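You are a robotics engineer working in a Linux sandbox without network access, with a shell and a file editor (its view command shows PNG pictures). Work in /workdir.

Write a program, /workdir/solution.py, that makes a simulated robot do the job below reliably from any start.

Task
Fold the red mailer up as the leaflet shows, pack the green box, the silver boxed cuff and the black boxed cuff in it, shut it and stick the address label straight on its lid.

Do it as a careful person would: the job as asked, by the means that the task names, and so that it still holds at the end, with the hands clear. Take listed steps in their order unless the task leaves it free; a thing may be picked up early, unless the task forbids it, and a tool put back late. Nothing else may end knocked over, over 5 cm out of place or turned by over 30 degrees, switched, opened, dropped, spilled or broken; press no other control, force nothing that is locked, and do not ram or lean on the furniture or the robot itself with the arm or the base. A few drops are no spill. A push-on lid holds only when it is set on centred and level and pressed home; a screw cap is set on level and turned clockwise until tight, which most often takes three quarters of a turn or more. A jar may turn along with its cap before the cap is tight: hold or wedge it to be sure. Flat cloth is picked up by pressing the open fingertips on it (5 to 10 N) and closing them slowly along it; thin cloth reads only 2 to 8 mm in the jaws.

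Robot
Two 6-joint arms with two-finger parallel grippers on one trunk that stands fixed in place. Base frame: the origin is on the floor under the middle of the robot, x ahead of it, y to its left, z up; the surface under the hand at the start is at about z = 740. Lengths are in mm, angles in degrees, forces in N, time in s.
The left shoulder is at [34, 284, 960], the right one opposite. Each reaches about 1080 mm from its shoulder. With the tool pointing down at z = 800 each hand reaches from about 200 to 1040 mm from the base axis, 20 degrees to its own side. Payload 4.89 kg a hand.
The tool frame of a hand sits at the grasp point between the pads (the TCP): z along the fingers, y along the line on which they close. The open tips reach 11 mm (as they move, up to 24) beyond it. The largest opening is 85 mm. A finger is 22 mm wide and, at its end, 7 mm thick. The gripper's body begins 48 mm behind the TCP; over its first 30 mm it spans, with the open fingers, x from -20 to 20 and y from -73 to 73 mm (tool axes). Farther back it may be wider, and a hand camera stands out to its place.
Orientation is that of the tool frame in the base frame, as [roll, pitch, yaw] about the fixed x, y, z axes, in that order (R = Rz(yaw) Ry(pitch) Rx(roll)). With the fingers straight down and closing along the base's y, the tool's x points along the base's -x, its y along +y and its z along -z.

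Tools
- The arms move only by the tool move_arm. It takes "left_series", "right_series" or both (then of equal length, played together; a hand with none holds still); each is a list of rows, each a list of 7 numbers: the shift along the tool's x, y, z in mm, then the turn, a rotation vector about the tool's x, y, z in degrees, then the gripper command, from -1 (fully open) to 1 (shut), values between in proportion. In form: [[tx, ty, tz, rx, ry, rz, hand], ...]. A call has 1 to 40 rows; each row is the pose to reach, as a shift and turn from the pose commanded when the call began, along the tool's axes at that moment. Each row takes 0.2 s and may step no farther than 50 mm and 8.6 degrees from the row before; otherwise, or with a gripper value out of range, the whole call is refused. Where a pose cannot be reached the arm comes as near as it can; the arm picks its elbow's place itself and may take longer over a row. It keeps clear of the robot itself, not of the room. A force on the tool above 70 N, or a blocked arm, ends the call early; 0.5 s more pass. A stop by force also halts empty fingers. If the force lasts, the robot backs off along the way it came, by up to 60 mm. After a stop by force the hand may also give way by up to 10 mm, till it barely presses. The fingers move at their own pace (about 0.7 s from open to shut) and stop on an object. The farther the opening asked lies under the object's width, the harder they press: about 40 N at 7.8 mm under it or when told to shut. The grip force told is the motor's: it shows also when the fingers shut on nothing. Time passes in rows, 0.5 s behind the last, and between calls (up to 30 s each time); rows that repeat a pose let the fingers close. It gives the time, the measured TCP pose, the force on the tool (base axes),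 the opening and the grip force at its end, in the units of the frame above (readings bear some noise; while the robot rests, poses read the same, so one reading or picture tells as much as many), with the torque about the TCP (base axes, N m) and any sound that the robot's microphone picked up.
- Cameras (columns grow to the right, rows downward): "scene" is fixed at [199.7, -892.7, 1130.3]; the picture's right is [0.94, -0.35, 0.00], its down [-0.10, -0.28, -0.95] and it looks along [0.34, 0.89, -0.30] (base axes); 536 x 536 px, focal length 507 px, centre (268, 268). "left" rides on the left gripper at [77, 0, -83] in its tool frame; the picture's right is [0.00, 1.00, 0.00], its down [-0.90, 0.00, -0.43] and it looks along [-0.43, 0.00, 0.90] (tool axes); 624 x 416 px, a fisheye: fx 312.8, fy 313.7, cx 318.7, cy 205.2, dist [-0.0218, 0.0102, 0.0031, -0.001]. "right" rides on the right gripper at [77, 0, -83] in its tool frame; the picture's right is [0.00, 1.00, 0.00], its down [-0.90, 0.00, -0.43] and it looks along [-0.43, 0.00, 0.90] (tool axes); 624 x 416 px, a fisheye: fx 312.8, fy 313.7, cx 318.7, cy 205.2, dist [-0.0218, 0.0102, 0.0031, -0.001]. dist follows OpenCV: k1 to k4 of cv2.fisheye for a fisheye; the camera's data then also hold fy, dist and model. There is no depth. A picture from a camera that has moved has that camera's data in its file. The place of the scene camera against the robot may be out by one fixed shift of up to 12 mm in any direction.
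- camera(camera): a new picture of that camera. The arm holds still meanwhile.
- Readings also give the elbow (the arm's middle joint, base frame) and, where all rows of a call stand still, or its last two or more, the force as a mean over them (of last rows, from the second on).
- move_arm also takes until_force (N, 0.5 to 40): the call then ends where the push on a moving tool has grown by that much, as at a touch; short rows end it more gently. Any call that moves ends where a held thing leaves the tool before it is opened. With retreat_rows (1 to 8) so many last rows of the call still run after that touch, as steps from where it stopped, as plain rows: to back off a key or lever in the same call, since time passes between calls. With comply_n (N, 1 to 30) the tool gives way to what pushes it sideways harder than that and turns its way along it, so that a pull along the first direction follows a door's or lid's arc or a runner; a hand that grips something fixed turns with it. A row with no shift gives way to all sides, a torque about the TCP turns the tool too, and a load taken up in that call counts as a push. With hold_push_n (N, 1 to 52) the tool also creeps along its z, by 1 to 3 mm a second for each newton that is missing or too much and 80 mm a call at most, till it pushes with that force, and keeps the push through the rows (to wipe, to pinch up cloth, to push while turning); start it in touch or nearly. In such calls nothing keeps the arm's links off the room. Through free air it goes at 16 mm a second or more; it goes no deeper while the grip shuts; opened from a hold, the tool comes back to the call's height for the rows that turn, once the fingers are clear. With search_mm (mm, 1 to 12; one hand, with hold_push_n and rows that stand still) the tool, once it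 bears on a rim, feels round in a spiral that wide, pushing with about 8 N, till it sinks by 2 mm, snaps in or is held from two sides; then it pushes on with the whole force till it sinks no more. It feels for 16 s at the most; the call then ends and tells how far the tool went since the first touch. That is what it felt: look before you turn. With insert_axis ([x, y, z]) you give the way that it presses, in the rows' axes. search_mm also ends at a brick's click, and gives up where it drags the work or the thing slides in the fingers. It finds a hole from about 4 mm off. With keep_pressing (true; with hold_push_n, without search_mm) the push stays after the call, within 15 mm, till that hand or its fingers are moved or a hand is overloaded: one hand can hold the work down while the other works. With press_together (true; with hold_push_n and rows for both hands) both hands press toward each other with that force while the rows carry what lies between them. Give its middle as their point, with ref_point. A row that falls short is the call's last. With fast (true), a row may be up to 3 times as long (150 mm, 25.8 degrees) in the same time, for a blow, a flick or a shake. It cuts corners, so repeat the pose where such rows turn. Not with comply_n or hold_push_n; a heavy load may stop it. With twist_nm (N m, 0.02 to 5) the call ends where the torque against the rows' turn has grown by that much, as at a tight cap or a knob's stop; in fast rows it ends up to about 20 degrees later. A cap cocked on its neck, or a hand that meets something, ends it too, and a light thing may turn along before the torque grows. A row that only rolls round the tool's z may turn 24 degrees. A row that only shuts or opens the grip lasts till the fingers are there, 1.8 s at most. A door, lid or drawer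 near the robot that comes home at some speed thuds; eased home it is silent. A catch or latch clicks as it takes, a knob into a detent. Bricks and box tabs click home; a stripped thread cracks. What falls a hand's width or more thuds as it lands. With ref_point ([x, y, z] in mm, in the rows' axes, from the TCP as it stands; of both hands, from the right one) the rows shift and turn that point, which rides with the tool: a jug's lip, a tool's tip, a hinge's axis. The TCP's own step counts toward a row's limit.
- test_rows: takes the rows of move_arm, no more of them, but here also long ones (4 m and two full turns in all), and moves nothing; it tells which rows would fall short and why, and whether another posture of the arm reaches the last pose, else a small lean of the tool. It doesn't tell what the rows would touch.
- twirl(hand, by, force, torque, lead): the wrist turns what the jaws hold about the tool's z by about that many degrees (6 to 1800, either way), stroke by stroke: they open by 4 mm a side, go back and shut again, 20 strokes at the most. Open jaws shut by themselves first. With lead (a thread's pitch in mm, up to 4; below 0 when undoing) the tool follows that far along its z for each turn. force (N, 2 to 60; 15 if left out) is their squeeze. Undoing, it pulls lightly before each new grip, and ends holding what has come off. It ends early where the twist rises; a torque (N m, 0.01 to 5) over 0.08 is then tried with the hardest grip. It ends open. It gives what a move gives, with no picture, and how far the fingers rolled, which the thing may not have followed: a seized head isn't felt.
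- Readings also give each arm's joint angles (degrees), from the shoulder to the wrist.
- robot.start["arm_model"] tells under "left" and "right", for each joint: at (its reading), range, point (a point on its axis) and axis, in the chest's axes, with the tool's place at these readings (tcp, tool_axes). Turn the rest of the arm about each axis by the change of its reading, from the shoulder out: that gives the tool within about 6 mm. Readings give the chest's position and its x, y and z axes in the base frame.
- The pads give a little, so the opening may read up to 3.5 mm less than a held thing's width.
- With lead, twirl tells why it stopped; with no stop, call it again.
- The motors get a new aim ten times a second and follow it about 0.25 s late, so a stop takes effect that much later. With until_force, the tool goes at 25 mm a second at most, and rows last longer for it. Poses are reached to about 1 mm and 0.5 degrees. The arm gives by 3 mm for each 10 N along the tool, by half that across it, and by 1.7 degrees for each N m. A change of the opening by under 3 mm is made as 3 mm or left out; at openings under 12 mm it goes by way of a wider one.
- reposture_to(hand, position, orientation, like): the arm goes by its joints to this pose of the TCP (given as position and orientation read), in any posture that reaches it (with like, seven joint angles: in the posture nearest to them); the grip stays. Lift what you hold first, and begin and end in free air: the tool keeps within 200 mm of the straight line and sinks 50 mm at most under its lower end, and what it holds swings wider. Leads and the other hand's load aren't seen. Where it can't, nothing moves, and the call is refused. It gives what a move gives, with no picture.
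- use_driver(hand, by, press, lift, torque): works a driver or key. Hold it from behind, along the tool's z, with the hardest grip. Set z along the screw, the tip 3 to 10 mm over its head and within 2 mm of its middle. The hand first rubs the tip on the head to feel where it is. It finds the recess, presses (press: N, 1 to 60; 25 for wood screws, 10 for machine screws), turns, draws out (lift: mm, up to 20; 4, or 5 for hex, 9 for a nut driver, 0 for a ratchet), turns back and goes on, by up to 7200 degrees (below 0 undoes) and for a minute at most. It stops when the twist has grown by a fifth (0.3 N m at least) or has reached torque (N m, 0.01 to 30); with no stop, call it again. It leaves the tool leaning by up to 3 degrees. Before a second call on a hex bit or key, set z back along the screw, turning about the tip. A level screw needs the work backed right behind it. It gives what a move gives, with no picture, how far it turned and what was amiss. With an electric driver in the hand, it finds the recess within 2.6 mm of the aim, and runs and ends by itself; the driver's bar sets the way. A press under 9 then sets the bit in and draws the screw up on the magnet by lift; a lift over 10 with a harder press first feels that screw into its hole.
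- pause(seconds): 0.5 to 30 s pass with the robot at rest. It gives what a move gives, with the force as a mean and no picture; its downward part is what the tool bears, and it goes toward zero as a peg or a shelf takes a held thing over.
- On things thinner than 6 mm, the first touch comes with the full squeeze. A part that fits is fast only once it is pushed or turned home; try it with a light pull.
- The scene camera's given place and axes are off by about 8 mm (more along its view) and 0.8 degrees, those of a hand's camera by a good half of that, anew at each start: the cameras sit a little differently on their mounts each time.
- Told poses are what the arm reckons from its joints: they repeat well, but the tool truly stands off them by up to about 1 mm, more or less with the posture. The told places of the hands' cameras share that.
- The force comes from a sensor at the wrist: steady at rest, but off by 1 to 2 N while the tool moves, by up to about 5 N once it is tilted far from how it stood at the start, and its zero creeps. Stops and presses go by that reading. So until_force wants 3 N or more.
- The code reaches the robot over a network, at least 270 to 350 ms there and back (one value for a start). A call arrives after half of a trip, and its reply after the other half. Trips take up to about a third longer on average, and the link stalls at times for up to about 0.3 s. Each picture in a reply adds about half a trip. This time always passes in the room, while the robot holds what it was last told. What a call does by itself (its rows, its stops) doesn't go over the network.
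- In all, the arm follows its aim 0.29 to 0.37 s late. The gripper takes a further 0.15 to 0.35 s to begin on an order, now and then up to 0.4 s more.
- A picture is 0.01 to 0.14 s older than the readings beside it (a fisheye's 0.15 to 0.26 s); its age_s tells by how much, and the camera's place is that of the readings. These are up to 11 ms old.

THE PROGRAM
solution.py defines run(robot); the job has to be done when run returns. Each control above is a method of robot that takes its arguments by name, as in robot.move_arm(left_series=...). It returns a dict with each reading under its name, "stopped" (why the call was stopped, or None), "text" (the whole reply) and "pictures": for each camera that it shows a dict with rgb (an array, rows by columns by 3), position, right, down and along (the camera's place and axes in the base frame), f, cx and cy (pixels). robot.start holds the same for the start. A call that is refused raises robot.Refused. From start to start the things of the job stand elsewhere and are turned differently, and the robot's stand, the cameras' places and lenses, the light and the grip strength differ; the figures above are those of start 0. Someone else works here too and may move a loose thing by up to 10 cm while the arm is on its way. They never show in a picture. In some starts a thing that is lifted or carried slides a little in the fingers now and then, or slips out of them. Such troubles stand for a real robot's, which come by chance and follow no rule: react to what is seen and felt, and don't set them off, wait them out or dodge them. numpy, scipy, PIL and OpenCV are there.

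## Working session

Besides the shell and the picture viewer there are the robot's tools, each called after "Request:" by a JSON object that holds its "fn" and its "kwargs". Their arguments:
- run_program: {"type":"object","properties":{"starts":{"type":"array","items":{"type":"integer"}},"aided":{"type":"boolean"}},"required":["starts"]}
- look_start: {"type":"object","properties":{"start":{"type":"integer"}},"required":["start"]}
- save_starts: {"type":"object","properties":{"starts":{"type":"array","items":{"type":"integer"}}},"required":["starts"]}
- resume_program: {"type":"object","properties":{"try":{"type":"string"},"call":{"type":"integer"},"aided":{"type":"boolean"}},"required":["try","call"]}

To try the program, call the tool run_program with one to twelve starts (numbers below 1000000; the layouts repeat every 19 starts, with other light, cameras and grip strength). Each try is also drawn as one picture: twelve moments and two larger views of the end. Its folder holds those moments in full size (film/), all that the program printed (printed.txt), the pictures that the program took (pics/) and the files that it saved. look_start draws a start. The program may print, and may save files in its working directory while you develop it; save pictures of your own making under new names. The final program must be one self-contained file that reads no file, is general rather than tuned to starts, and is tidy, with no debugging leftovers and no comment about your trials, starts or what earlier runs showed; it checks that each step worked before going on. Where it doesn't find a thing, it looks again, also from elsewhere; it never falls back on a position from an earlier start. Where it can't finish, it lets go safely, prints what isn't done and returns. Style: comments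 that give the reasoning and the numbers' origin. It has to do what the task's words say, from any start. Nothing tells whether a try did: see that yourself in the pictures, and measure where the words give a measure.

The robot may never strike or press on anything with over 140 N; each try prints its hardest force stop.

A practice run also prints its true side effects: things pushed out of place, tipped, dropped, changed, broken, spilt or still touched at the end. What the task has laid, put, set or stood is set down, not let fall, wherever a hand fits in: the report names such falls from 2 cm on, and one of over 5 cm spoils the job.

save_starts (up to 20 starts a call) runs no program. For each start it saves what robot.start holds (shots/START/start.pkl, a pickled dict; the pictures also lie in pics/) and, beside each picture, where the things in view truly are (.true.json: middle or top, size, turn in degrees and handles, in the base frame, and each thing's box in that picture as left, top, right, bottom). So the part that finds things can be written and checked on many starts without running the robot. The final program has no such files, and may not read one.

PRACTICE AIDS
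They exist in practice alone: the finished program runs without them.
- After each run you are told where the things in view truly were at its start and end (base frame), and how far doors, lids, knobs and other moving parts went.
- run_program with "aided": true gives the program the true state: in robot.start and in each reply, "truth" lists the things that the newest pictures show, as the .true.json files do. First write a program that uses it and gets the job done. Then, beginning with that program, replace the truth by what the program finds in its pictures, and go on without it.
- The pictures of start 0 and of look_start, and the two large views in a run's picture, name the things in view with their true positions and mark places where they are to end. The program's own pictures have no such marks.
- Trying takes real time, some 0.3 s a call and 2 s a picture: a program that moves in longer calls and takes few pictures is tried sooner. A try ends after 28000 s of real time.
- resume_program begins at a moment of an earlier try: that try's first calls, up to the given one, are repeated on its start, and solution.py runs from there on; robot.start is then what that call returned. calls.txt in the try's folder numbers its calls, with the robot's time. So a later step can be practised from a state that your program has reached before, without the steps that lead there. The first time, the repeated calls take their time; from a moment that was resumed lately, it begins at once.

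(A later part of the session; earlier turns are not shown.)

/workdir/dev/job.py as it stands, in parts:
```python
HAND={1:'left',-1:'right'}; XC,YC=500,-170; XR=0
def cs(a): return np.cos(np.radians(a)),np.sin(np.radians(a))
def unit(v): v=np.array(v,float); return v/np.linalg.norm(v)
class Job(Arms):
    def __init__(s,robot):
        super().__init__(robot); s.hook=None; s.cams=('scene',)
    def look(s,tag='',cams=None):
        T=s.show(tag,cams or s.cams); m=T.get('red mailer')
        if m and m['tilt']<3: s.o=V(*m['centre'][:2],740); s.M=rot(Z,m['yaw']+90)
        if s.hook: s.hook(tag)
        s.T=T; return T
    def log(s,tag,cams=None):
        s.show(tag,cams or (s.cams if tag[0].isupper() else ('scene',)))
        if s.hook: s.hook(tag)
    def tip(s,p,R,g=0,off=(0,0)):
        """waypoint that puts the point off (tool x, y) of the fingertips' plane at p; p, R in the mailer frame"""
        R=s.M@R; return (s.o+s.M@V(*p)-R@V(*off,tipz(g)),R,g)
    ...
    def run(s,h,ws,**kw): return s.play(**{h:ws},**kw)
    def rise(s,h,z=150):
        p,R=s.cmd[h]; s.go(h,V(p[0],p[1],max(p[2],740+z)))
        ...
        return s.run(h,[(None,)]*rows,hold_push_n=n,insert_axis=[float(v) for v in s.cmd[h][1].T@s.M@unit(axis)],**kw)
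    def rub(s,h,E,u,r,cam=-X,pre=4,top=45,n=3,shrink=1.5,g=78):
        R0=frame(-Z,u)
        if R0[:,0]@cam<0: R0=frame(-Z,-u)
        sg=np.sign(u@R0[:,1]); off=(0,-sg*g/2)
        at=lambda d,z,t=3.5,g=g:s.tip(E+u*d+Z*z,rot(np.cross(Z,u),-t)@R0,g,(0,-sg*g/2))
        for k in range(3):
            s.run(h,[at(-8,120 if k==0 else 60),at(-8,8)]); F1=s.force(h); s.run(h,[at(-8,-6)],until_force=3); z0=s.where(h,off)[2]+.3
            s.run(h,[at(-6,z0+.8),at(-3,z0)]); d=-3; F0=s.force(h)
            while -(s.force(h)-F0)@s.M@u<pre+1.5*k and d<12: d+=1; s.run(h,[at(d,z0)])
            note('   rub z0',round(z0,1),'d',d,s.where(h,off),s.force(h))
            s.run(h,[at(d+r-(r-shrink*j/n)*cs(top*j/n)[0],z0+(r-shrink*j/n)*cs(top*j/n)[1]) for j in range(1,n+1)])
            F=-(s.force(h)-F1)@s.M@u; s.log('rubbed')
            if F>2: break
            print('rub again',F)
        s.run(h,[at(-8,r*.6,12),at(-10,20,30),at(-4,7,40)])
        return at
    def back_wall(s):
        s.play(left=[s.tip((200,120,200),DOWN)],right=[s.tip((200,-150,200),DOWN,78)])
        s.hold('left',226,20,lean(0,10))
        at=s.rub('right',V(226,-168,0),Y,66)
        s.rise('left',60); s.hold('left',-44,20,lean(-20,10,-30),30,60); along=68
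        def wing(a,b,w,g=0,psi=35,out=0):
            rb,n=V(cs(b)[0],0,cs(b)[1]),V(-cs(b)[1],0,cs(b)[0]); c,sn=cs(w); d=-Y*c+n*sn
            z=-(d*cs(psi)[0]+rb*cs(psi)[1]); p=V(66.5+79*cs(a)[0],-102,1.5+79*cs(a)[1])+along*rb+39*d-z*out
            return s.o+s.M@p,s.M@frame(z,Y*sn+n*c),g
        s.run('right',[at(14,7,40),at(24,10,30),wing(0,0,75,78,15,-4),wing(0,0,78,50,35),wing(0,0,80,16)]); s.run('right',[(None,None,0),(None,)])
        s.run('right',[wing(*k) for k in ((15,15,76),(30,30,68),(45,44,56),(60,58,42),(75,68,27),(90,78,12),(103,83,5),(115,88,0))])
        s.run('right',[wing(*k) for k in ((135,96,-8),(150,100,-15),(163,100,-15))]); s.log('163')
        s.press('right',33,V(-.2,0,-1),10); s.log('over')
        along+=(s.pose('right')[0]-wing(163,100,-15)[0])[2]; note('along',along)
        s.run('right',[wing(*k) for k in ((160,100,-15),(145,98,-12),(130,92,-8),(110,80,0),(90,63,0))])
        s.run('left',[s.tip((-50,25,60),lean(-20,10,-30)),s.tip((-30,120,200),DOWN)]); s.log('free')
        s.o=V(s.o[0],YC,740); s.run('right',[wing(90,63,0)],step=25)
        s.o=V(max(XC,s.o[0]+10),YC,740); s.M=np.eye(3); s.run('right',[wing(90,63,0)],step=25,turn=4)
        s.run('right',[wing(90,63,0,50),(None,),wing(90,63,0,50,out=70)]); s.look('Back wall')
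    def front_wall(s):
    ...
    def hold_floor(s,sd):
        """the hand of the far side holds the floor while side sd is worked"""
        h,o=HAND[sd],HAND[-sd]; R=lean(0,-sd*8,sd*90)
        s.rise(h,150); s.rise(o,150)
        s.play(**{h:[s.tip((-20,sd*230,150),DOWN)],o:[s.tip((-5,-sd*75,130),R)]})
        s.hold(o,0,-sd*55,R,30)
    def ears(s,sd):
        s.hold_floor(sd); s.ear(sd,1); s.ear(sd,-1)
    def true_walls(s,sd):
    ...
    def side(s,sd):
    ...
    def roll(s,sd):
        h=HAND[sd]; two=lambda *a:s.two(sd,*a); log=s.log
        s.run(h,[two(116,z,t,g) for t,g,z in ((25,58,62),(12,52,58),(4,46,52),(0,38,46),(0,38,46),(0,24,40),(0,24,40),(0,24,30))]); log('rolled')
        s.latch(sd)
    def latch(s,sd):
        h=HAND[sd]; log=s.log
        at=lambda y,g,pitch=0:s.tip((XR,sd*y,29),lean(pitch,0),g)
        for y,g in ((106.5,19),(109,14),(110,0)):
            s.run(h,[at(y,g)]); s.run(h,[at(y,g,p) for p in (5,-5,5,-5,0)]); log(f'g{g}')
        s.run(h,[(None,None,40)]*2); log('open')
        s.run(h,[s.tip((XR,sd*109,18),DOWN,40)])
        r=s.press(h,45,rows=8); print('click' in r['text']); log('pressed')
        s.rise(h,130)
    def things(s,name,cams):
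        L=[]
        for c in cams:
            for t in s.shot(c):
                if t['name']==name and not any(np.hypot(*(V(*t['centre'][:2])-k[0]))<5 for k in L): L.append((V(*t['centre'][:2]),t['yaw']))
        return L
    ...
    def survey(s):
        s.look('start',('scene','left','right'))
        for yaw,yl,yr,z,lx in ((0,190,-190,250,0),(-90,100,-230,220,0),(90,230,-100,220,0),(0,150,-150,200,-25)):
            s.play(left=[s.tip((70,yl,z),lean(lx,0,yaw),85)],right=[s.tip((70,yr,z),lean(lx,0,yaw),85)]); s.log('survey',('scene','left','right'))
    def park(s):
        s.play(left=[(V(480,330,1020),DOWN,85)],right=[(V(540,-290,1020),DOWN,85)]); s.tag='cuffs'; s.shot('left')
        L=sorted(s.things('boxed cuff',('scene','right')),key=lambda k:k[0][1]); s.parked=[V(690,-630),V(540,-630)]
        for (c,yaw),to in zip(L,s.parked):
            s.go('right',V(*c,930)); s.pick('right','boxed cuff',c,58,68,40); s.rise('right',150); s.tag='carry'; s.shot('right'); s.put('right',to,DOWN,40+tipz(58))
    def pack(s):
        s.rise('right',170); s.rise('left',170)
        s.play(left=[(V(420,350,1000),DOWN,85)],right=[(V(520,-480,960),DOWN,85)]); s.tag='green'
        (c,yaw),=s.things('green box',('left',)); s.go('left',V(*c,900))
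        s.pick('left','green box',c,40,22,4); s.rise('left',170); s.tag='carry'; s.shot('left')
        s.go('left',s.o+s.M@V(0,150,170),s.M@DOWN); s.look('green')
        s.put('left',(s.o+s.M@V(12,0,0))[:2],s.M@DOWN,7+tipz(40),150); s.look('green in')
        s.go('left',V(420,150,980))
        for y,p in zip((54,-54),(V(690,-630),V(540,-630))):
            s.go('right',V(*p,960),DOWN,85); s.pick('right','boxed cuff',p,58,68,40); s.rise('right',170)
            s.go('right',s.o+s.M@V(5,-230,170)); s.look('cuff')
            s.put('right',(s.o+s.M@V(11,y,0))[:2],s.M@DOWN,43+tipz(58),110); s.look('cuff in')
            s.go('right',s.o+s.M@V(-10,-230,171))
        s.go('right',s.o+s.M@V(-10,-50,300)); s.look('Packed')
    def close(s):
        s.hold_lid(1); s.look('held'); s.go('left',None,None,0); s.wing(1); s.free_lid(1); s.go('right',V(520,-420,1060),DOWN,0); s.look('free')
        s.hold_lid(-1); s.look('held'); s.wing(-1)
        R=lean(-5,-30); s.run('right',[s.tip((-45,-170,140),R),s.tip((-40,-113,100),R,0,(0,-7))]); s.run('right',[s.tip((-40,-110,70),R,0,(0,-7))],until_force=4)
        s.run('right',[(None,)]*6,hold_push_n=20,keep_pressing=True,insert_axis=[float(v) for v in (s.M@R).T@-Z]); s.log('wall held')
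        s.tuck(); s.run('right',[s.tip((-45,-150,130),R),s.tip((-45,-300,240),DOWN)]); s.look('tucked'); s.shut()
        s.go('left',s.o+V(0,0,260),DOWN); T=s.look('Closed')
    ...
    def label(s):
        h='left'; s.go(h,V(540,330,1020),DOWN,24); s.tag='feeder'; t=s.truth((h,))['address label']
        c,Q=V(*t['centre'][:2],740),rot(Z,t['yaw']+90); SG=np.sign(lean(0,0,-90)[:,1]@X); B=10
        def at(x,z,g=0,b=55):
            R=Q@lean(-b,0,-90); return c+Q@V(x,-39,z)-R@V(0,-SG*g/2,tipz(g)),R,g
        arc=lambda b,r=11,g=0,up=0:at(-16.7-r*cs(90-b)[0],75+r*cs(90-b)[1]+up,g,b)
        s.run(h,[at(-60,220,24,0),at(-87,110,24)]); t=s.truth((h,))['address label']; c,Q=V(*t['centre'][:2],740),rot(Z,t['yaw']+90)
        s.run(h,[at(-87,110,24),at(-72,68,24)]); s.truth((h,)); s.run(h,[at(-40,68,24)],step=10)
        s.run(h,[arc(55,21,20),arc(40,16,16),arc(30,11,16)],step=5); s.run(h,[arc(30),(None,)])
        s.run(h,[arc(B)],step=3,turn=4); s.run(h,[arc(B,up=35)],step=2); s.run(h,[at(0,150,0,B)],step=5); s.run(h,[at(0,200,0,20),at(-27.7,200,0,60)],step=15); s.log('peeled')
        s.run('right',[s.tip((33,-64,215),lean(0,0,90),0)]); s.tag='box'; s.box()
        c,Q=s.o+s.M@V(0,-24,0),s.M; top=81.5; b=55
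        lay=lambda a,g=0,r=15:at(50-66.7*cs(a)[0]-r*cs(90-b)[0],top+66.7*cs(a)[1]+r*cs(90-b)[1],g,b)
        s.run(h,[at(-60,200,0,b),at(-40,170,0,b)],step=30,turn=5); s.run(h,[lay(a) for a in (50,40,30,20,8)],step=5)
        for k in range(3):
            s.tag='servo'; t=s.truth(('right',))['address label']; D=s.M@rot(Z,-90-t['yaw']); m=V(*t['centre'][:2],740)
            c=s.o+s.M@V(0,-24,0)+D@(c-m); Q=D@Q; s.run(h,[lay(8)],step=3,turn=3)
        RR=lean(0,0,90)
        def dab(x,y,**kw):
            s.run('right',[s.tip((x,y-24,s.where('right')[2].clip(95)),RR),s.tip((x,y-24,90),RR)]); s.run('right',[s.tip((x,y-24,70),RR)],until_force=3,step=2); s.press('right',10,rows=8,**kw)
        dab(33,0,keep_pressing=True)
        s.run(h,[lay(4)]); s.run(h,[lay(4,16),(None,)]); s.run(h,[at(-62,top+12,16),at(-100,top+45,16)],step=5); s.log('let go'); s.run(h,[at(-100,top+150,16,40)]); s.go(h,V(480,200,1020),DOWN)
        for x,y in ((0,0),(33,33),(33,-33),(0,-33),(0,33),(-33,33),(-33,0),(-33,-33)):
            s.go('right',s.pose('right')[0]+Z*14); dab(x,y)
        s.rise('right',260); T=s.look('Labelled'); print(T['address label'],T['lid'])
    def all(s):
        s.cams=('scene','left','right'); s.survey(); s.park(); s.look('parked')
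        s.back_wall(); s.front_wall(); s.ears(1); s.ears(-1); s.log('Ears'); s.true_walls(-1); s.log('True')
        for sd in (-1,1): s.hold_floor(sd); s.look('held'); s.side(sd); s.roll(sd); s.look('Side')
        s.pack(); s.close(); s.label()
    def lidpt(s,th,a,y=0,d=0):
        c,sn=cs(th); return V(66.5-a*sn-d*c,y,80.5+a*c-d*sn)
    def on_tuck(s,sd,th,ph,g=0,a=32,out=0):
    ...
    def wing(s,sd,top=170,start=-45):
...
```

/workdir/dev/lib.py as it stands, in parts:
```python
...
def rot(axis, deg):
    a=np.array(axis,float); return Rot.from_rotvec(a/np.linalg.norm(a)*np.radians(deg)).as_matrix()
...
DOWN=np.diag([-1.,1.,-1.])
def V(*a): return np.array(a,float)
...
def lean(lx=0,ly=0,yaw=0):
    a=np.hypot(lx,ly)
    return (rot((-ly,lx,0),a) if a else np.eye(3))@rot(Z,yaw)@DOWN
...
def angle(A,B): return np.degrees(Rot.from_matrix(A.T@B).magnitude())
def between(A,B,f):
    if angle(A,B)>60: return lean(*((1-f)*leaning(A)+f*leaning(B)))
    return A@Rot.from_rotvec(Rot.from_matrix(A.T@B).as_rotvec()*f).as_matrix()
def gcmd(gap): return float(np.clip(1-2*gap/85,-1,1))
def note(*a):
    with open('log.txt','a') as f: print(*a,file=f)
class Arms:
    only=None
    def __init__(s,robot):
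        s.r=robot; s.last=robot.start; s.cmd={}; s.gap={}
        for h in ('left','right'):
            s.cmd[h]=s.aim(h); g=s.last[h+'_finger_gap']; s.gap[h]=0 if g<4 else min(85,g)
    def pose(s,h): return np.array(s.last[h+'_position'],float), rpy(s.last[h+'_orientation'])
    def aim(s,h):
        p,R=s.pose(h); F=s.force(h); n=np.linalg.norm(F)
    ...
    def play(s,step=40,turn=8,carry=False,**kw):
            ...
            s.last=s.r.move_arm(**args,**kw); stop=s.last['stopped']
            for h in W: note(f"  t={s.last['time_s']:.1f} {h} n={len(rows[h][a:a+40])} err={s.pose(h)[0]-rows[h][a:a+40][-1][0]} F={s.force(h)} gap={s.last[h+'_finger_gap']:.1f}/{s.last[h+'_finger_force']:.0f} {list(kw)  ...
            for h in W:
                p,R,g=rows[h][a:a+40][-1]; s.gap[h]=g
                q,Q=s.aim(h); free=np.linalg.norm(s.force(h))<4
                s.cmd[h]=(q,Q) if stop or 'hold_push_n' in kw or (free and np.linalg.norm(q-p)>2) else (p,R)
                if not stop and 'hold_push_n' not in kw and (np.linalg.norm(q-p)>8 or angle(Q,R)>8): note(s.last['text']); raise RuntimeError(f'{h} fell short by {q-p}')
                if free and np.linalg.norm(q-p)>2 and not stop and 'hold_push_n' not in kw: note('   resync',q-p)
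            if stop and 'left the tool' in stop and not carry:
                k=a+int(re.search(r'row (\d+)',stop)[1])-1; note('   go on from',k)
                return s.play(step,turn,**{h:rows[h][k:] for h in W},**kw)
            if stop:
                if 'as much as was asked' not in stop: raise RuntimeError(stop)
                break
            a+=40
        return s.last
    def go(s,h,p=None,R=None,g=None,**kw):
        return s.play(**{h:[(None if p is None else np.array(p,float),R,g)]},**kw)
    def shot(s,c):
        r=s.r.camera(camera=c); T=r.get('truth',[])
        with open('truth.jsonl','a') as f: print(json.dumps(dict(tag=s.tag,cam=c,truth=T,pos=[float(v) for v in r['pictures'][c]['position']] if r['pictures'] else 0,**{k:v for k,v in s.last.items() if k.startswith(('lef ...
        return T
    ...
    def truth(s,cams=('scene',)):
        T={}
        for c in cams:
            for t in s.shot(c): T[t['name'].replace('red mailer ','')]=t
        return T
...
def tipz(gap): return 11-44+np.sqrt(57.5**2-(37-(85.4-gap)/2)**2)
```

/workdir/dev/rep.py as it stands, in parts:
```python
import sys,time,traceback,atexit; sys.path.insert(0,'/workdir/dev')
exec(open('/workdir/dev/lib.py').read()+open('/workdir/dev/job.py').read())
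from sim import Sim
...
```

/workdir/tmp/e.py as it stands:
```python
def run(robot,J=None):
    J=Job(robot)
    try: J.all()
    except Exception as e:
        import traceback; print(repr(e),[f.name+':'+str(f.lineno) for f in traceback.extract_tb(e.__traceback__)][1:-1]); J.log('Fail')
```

View /workdir/tmp/a.png

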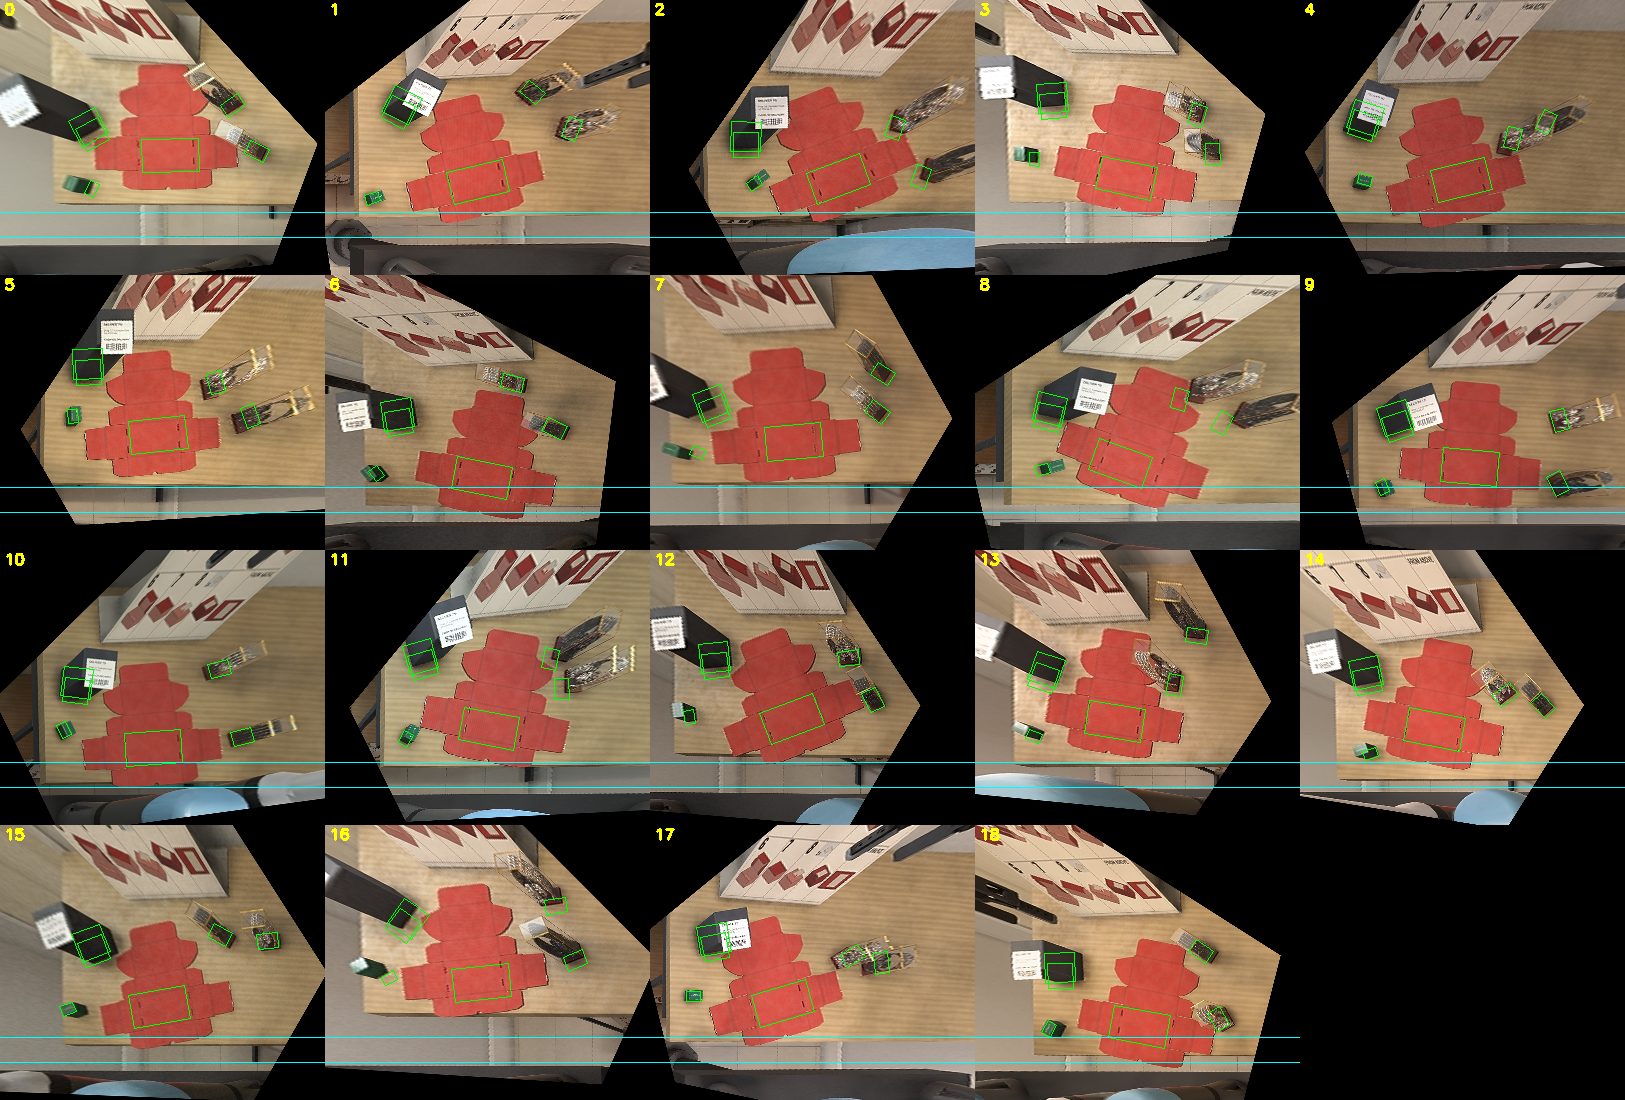

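```bash
cd /workdir/runs && awk '/^green in/,/^Packed/' 063_start16/log.txt | cut -c1-200; python - <<'E'
import json
for s in (2,16):
    print('--',s)
    for l in open(f'/workdir/runs/063_start{s}/truth.jsonl'):
        d=json.loads(l)
        c=[(t['centre'],t['yaw'],t['tilt']) for t in d['truth'] if t['name']=='boxed cuff']
        if d['cam']=='right' and d['tag'] in('cuffs','carry','parked','green in','cuff','cuff in','Packed'): print(d['tag'],d['time_s'],d['right_position'],c)
E
```

```text
green in 504.8 | ([550.0, -167.0, 741.0], -90.0, 0) bw=89 fw=90 liw=86 lwt=93 l=-18 riw=86 rlw=4 rwt=94 tf=1 | F [0.  0.1 0. ] [0.7 0.4 0.8]
  t=508.9 left n=9 err=[-0.2  0.2  0.2] F=[-0.1 -0.1  0.6] gap=52.0/0   
  t=511.1 right n=6 err=[ 1.   0.4 -0.4] F=[ 0.5 -0.6  0.3] gap=85.3/0   
  t=513.7 right n=6 err=[ 0.7  1.1 -0.2] F=[ 0.3 -0.4  0.5] gap=82.4/0   
  t=516.8 right n=2 err=[ 1.1  0.9 -0.1] F=[ 0.8 -0.1  0.9] gap=82.4/0 ['until_force']  
  t=518.8 right n=2 err=[0.  1.2 0.1] F=[0.8 0.  0.3] gap=58.0/34   
   grip 58.0 33.5
  t=520.5 right n=3 err=[ 0.6  0.9 -0.4] F=[ 0.6 -0.3  0.3] gap=52.0/0  stopped in row 3 (right hand): the held thing left the tool; the comma 
   go on from 2
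  t=521.7 right n=1 err=[ 0.1 -0.1 -0.3] F=[ 0.4 -0.3  0. ] gap=52.0/0   
  t=524.1 right n=7 err=[ 0.3 -0.4  0.3] F=[ 0.1 -0.7 -0.1] gap=52.0/0   
cuff 524.1 | ([550.0, -167.0, 741.0], -90.0, 0) bw=89 fw=90 lwt=93 l=-18 rbe=90 rfe=90 riw=86 rlw=4 row=90 rwt=94 tf=1 | F [ 0.2 -0.2  0.4] [ 0.1 -0.7 -0.1]
  t=528.0 right n=8 err=[ 0.5  0.3 -0.1] F=[ 0.3 -0.7  0.4] gap=52.0/0   
  t=529.6 right n=3 err=[ 0.1  0.1 -0.4] F=[ 0.7 -1.2  1.2] gap=52.0/0   
  t=531.3 right n=1 err=[ 0.5 -0.2  2.5] F=[ 0.5 -1.1  1.3] gap=52.0/0 ['until_force'] stopped in row 1 (right hand): the force on the tool changed by as muc 
   put [ 561.5 -113.2  797.1]
  t=533.3 right n=2 err=[0.  0.1 0.1] F=[ 0.6 -0.6  0.2] gap=69.9/0   
  t=534.9 right n=3 err=[0.  0.3 0.3] F=[ 0.2 -0.6  0.5] gap=69.9/0   
cuff in 534.9 | ([550.0, -166.0, 741.0], -90.0, 0) bw=89 fw=90 lbe=90 lfe=90 liw=86 low=90 lwt=93 l=-18 tf=1 | F [-0.1 -0.3  0.4] [ 0.2 -0.6  0.5]
  t=538.8 right n=8 err=[0.1 0.7 1.3] F=[-0.1 -1.   0.4] gap=69.9/0   
  t=541.0 right n=6 err=[1.3 0.3 1.7] F=[ 0.4 -0.1  0.3] gap=83.2/0   
   resync [1.3 0.3 1.7]
  t=543.6 right n=6 err=[0.2 0.  0.4] F=[ 0.6 -0.4  0.7] gap=82.7/0   
  t=546.8 right n=2 err=[ 0.3 -0.1  0.6] F=[ 0.7 -1.   0.9] gap=83.2/0 ['until_force']  
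  t=549.4 right n=2 err=[ 0.3 -0.1  0.7] F=[ 0.6 -0.7  0.4] gap=58.0/33   
   grip 58.0 33.4
  t=551.0 right n=3 err=[-0.2 -0.2  0.2] F=[ 0.5 -0.7 -1. ] gap=58.0/33   
  t=553.2 right n=6 err=[ 0.8  0.  -1.2] F=[ 0.4  0.2 -0.1] gap=58.0/34   
cuff 553.2 | ([550.0, -166.0, 741.0], -90.0, 0) bw=89 fw=90 lwt=93 l=-18 rbe=90 riw=86 rlw=4 row=90 rwt=94 tf=1 | F [ 0.3 -0.2  0.5] [ 0.4  0.2 -0.1]
  t=556.5 right n=5 err=[ 1.7  0.4 -1.4] F=[ 0.8 -0.2 -0.7] gap=58.0/34   
   resync [ 1.7  0.4 -1.4]
  t=558.1 right n=3 err=[ 0.1  0.  -0.7] F=[ 0.4 -0.6 -0.4] gap=58.0/33   
  t=559.6 right n=1 err=[ 0.3 -0.1  8.8] F=[ 1.1 -0.7  0.2] gap=58.0/33 ['until_force'] stopped in row 1 (right hand): the force on the tool changed by as muc 
   put [ 561.3 -220.1  803.4]
  t=561.2 right n=2 err=[0.  0.1 0. ] F=[ 1.1 -1.   0.4] gap=70.5/0   
  t=562.8 right n=3 err=[-0.6 -0.7 -0.2] F=[ 0.  -1.1  0.7] gap=70.5/0   
cuff in 562.8 | ([550.0, -166.0, 741.0], -90.0, 0) bw=89 fw=90 lwt=93 l=-18 rbe=90 rfe=90 riw=86 rlw=4 row=90 rwt=94 tf=1 | F [ 0.2 -0.8  0. ] [ 0.  -1.1  0.7]
  t=566.1 right n=5 err=[-0.6 -0.2  0.3] F=[ 0.9 -0.6  0.4] gap=70.5/0   
  t=568.3 right n=6 err=[ 0.3 -0.3  0.5] F=[ 0.  -0.4  0.3] gap=70.5/0   
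Packed 568.3 | ([550.0, -166.0, 741.0], -90.0, 0) bw=89 fw=90 lwt=93 l=-18 rfe=90 riw=86 rlw=4 row=90 rwt=94 tf=1 | F [-0.1 -0.4  0.3] [ 0.  -0.4  0.3]
-- 2
cuffs 24.8 [540.1, -290.3, 1020.5] [([640.0, -328.0, 774.0], 163.0, 0), ([443.0, -432.0, 774.0], 160.0, 0)]
cuffs 28.6 [442.5, -432.4, 930.1] [([640.0, -328.0, 774.0], 163.0, 0), ([443.0, -432.0, 774.0], 160.0, 0)]
cuffs 31.6 [443.3, -432.2, 842.6] [([640.0, -328.0, 774.0], 163.0, 0), ([443.0, -432.0, 774.0], 160.0, 0)]
carry 39.0 [442.5, -432.3, 890.6] [([640.0, -328.0, 774.0], 163.0, 0), ([444.0, -433.0, 864.0], 160.0, 0)]
carry 51.8 [638.7, -327.9, 929.8] [([640.0, -328.0, 774.0], 163.0, 0), ([691.0, -630.0, 774.0], -180.0, 0)]
carry 54.7 [638.9, -328.1, 842.7] [([640.0, -328.0, 774.0], 163.0, 0), ([691.0, -630.0, 774.0], -180.0, 0)]
carry 63.2 [639.9, -327.5, 889.8] [([639.0, -329.0, 774.0], 160.0, 0), ([691.0, -630.0, 774.0], -180.0, 0)]
parked 73.3 [539.4, -629.8, 930.1] [([639.0, -329.0, 774.0], 160.0, 0), ([691.0, -630.0, 774.0], -180.0, 0)]
green in 516.1 [521.3, -480.4, 959.9] [([657.0, -263.0, 774.0], 156.0, 0), ([691.0, -630.0, 774.0], -180.0, 0)]
green in 522.7 [692.1, -630.0, 960.8] [([657.0, -263.0, 774.0], 156.0, 0), ([691.0, -630.0, 774.0], -180.0, 0)]
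green in 525.4 [690.7, -629.9, 841.7] [([657.0, -263.0, 774.0], 156.0, 0), ([691.0, -630.0, 774.0], -180.0, 0)]
cuff 535.4 [502.9, -395.6, 908.4] [([657.0, -263.0, 774.0], 156.0, 0), ([503.0, -396.0, 884.0], -180.0, 0)]
cuff in 546.3 [520.0, -113.4, 913.1] [([521.0, -113.0, 777.0], 178.0, 0)]
cuff in 553.1 [540.0, -630.6, 960.3] [([657.0, -263.0, 774.0], 156.0, 0), ([521.0, -113.0, 777.0], 178.0, 0)]
cuff in 558.8 [656.7, -263.1, 843.7] [([657.0, -263.0, 774.0], 156.0, 0), ([462.0, -75.0, 779.0], 165.0, 3)]
cuff 567.9 [503.9, -396.5, 910.2] [([504.0, -397.0, 884.0], 156.0, 0), ([432.0, -48.0, 777.0], 161.0, 0)]
cuff in 578.6 [385.8, -140.4, 912.3] [([384.0, -138.0, 774.0], 167.0, 0), ([407.0, 56.0, 777.0], 137.0, 0)]
Packed 584.4 [318.1, 7.3, 1040.3] [([384.0, -138.0, 774.0], 167.0, 0), ([419.0, 132.0, 777.0], 99.0, 0)]
-- 16
cuffs 22.9 [539.7, -290.0, 1020.1] [([827.0, -272.0, 774.0], 99.0, 0), ([610.0, -350.0, 774.0], -69.0, 0)]
cuffs 26.1 [610.9, -350.0, 930.0] [([827.0, -272.0, 774.0], 99.0, 0), ([610.0, -350.0, 774.0], -69.0, 0)]
cuffs 30.1 [610.5, -350.2, 843.0] [([827.0, -272.0, 774.0], 99.0, 0), ([610.0, -350.0, 774.0], -69.0, 0)]
carry 36.8 [610.0, -350.0, 890.3] [([827.0, -272.0, 774.0], 99.0, 0), ([610.0, -350.0, 864.0], -69.0, 0)]
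carry 49.7 [826.3, -271.6, 929.5] [([827.0, -272.0, 774.0], 99.0, 0), ([691.0, -630.0, 774.0], 0.0, 0)]
carry 54.1 [825.9, -271.5, 842.0] [([827.0, -272.0, 774.0], 99.0, 0), ([691.0, -630.0, 774.0], 0.0, 0)]
carry 60.9 [826.3, -271.7, 889.2] [([826.0, -273.0, 864.0], 99.0, 0), ([691.0, -630.0, 774.0], 0.0, 0)]
parked 71.4 [540.0, -630.7, 929.9] [([541.0, -630.0, 774.0], 180.0, 0), ([691.0, -630.0, 774.0], 0.0, 0)]
green in 504.8 [520.3, -480.1, 960.1] [([541.0, -630.0, 774.0], 180.0, 0), ([691.0, -630.0, 774.0], 0.0, 0)]
green in 511.1 [691.0, -629.6, 959.6] [([541.0, -630.0, 774.0], 180.0, 0), ([691.0, -630.0, 774.0], 0.0, 0)]
green in 513.7 [691.7, -628.9, 842.4] [([541.0, -630.0, 774.0], 180.0, 0), ([691.0, -630.0, 774.0], 0.0, 0)]
cuff 524.1 [555.3, -397.4, 910.3] [([541.0, -630.0, 774.0], 180.0, 0), ([697.0, -608.0, 774.0], 18.0, 0)]
cuff in 534.9 [561.5, -112.9, 912.9] [([541.0, -630.0, 774.0], 180.0, 0), ([697.0, -608.0, 774.0], 18.0, 0)]
cuff in 541.0 [541.3, -629.7, 961.7] [([541.0, -630.0, 774.0], 180.0, 0), ([697.0, -608.0, 774.0], 18.0, 0)]
cuff in 543.6 [541.2, -630.0, 843.0] [([541.0, -630.0, 774.0], 180.0, 0), ([697.0, -608.0, 774.0], 18.0, 0)]
cuff 553.2 [555.8, -396.0, 908.8] [([555.0, -396.0, 882.0], 180.0, 0), ([697.0, -608.0, 774.0], 18.0, 0)]
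cuff in 562.8 [560.7, -220.8, 912.4] [([561.0, -220.0, 777.0], 180.0, 0), ([697.0, -608.0, 774.0], 18.0, 0)]
Packed 568.3 [540.3, -216.3, 1040.5] [([561.0, -220.0, 777.0], 180.0, 0), ([697.0, -608.0, 774.0], 18.0, 0)]
```

```bash
cd /workdir && cp dev/job.py dev/job_v1.py && python - <<'E'
import re
L=open('dev/lib.py').read()
L=L.replace("class Arms:","class Slip(Exception): pass\nclass Arms:")
L=L.replace("""            if stop and 'left the tool' in stop and not carry:""","""            if stop and 'left the tool' in stop and carry: raise Slip()
            if stop and 'left the tool' in stop:""")
L=L.replace("""    def shot(s,c):""","""    def can(s,h,ws):
        p0,R0=s.cmd[h]; rows=[[*map(float,R0.T@(p-p0)),*map(float,Rot.from_matrix(R0.T@R).as_rotvec(degrees=True)),gcmd(g)] for p,R,g in ws]
        r=s.r.test_rows(**{h+'_series':rows}); note('   test',{k:v for k,v in r.items() if k!='text' and not k.startswith(('left_','right_'))},r['text'][:300])
        return not re.search('out of reach|short by',r['text'])
    def shot(s,c):""")
open('dev/lib.py','w').write(L)
J=open('dev/job.py').read()
def sub(a,b):
    global J
    assert J.count(a)==1,(a,J.count(a)); J=J.replace(a,b)
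def method(name,text):
    global J
    m=re.search(r'    def '+name+r'\(.*?(?=\n    def |\Z)',J,re.S); J=J[:m.start()]+text.strip('\n')+J[m.end():]
sub("s.hook=None; s.cams=('scene',)","s.hook=None; s.cams=('scene',); s.latched=set()")
sub("""    def rub(s,""","""    def hover(s):
        s.rise('left',200); s.rise('right',200)
        s.play(**{h:[s.tip((-20,sd*175,200),DOWN)] for sd,h in HAND.items()})
    def ready(s,x=None,tol=1,tag='ready'):
        goal=V(x or XC,YC,740)
        for k in range(4):
            s.hover(); s.look(tag); yaw=np.degrees(np.arctan2(s.M[1,0],s.M[0,0]))
            if np.linalg.norm(s.o-goal)<10*tol and abs(yaw-YAW)<2.5*tol: return
            at=lambda dz:{h:[s.tip((-10,sd*108,81+dz) if sd in s.latched else (-10,sd*170,3+dz),DOWN)] for sd,h in HAND.items()}
            s.play(**at(100)); s.play(**at(15)); o=s.o; s.look('drag')
            if np.linalg.norm(s.o-o)>5: continue
            for h,w in at(-10).items(): s.run(h,w,until_force=5)
            z={h:s.pose(h)[0][2]-1.5 for h in HAND.values()}; W={h:[] for h in z}
            for f in np.linspace(0,1,2+int(max(np.linalg.norm(goal-o)/12,abs(yaw-YAW)/1.5))):
                s.o,s.M=o+(goal-o)*f,rot(Z,yaw+(YAW-yaw)*f)
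                for h,((p,R,g),) in at(0).items(): W[h].append((V(*p[:2],z[h]),R,g))
            s.play(**{h:w[:1]*3+w+w[-1:] for h,w in W.items()},hold_push_n=8)
        raise RuntimeError('not in place')
    def rub(s,""")
sub("XC,YC=500,-170","XC,YC,YAW=500,-170,0")
sub("""        s.o=V(s.o[0],YC,740); s.run('right',[wing(90,63,0)],step=25)
        s.o=V(max(XC,s.o[0]+10),YC,740); s.M=np.eye(3); s.run('right',[wing(90,63,0)],step=25,turn=4)
""","")
method('pick','''
    def pick(s,h,name,c,size,z):
        """z: height of the fingertips while gripping"""
        width,top=size[1:]; g=min(85,width+24)
        for k in range(6):
            c,yaw=min(s.things(name,(h,)),key=lambda k:np.linalg.norm(k[0]-c))
            at=lambda z:(V(*c,740+z+tipz(width)),R,g); yaw=(yaw+90)%180-90
            for a in (yaw,yaw-np.copysign(180,yaw)):
                R=lean(yaw=a)
                if s.can(h,[(s.cmd[h][0],between(s.cmd[h][1],R,.5),g),at(top+50),at(z)]): break
            if np.linalg.norm(s.cmd[h][0]-at(top+15)[0])>3 or angle(s.cmd[h][1],R)>3:
                if k: s.rise(h,top+70)
                s.run(h,[(V(*c,s.cmd[h][0][2]),R,g),at(top+15)],step=25); continue
            if s.run(h,[at(z)],until_force=4)['stopped']: s.rise(h,top+70); continue
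            s.run(h,[(None,None,width-6)]*2); note('   grip',s.last[h+'_finger_gap'],s.last[h+'_finger_force'])
            if abs(s.last[h+'_finger_gap']-width)<3.5: return c
            s.run(h,[(None,None,g)]*2); s.rise(h,top+70)
        raise RuntimeError('no grip')
    def bring(s,h,name,c,size,z,path):
        """path() yields the places (x, y, height of the thing's underside, orientation) to carry it through"""
        for k in range(5):
            s.go(h,V(*c,740+size[2]+125),None,min(85,size[1]+24)); s.tag='pick'; c=s.pick(h,name,c,size,z); z0=740+z+tipz(size[1])
            def move(p,R=None,**kw):
                s.go(h,V(*p[:2],z0+p[2]),R,carry=True,**kw)
                if s.last[h+'_finger_gap']<size[1]-4: raise Slip()
            try:
                move((*c,15),step=5); s.tag='carry'; s.shot(h)
                for p,R,step in path(): move(p,R,step=step)
                move((*p[:2],-10),until_force=4); note('   put',s.pose(h)[0][2]-z0)
                s.run(h,[(None,None,size[1]+12)]*2); s.rise(h,150); return
            except Slip:
                print('SLIP',name,s.last['time_s'],'height',round(s.pose(h)[0][2]-z0)); c=s.pose(h)[0][:2]; s.rise(h,200)
        raise RuntimeError('keeps slipping')
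''')
method('put','    def _unused(s): pass')
J=J.replace("    def _unused(s): pass\n","")
method('park','''
    def park(s):
        s.play(left=[(V(480,330,1020),DOWN,85)],right=[(V(540,-290,1020),DOWN,85)]); s.tag='cuffs'; s.shot('left')
        L=sorted(s.things('boxed cuff',('scene','right')),key=lambda k:-k[0][0])
        for (c,yaw),to in sorted(zip(L,PARK),key=lambda k:k[0][0][1]):
            s.bring('right','boxed cuff',c,CUFF,40,lambda:[((*to,15),DOWN,25)])
''')
method('pack','''
    def pack(s):
        s.play(left=[(V(420,350,1000),DOWN,85)],right=[(V(520,-480,960),DOWN,85)]); s.tag='green'
        def into(sd,x,y):
            at=lambda x,y,z:(*(s.o+s.M@V(x,y,0))[:2],z)
            yield at(-10,sd*250,15),s.M@DOWN,25
            yield at(-10,sd*250,98),s.M@DOWN,8
            s.look('carried')
            yield at(0,sd*60,98),s.M@DOWN,25
            yield at(x,y,98),s.M@DOWN,25
            yield at(x,y,12),s.M@DOWN,15
        (c,yaw),=s.things('green box',('left',))
        s.bring('left','green box',c,GREEN,4,lambda:into(1,12,0)); s.look('green in')
        s.run('left',[s.tip((-20,175,200),DOWN)])
        for y,p in zip((54,-54),PARK):
            s.bring('right','boxed cuff',p,CUFF,40,lambda:into(-1,11,y)); s.look('cuff in')
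            s.go('right',s.o+s.M@V(-10,-230,171))
        s.go('right',s.o+s.M@V(-10,-50,300)); s.look('Packed')
''')
sub("def cs(a)","PARK=[V(690,-630),V(540,-630)]; CUFF=(84,58,68); GREEN=(55,40,22)\ndef cs(a)")
sub("s.log('let go'); s.run(h,[at(-100,top+150,16,40)]); s.go(h,V(480,200,1020),DOWN)","s.log('let go')\n        s.go('right',s.pose('right')[0]+Z*20); s.run('right',[s.tip((33,-175,150),RR)]); s.run(h,[at(-100,top+100,16,50)]); s.go(h,V(480,200,1020),DOWN)")
method('all','''
    def all(s):
        s.cams=('scene','left','right'); s.survey(); s.park(); s.look('parked')
        s.ready(max(s.o[0]-15,min(s.o[0],380))); s.back_wall(); s.ready(tol=.5); s.front_wall(); s.ready(); s.ears(1); s.ready(); s.ears(-1); s.log('Ears'); s.true_walls(-1); s.log('True')
        for sd in (-1,1): s.hold_floor(sd); s.look('held'); s.side(sd); s.roll(sd); s.latched.add(sd); s.look('Side'); s.ready()
        s.pack(); s.ready(); s.close(); s.label()
''')
sub("print('click' in r['text']); ","'click' in r['text'] or print('NO CLICK'); ")
open('dev/job.py','w').write(J)
E
cat dev/lib.py dev/job.py tmp/e.py > solution.py; python -c "import ast;ast.parse(open('/workdir/solution.py').read())"
```

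```text
(no output)
```

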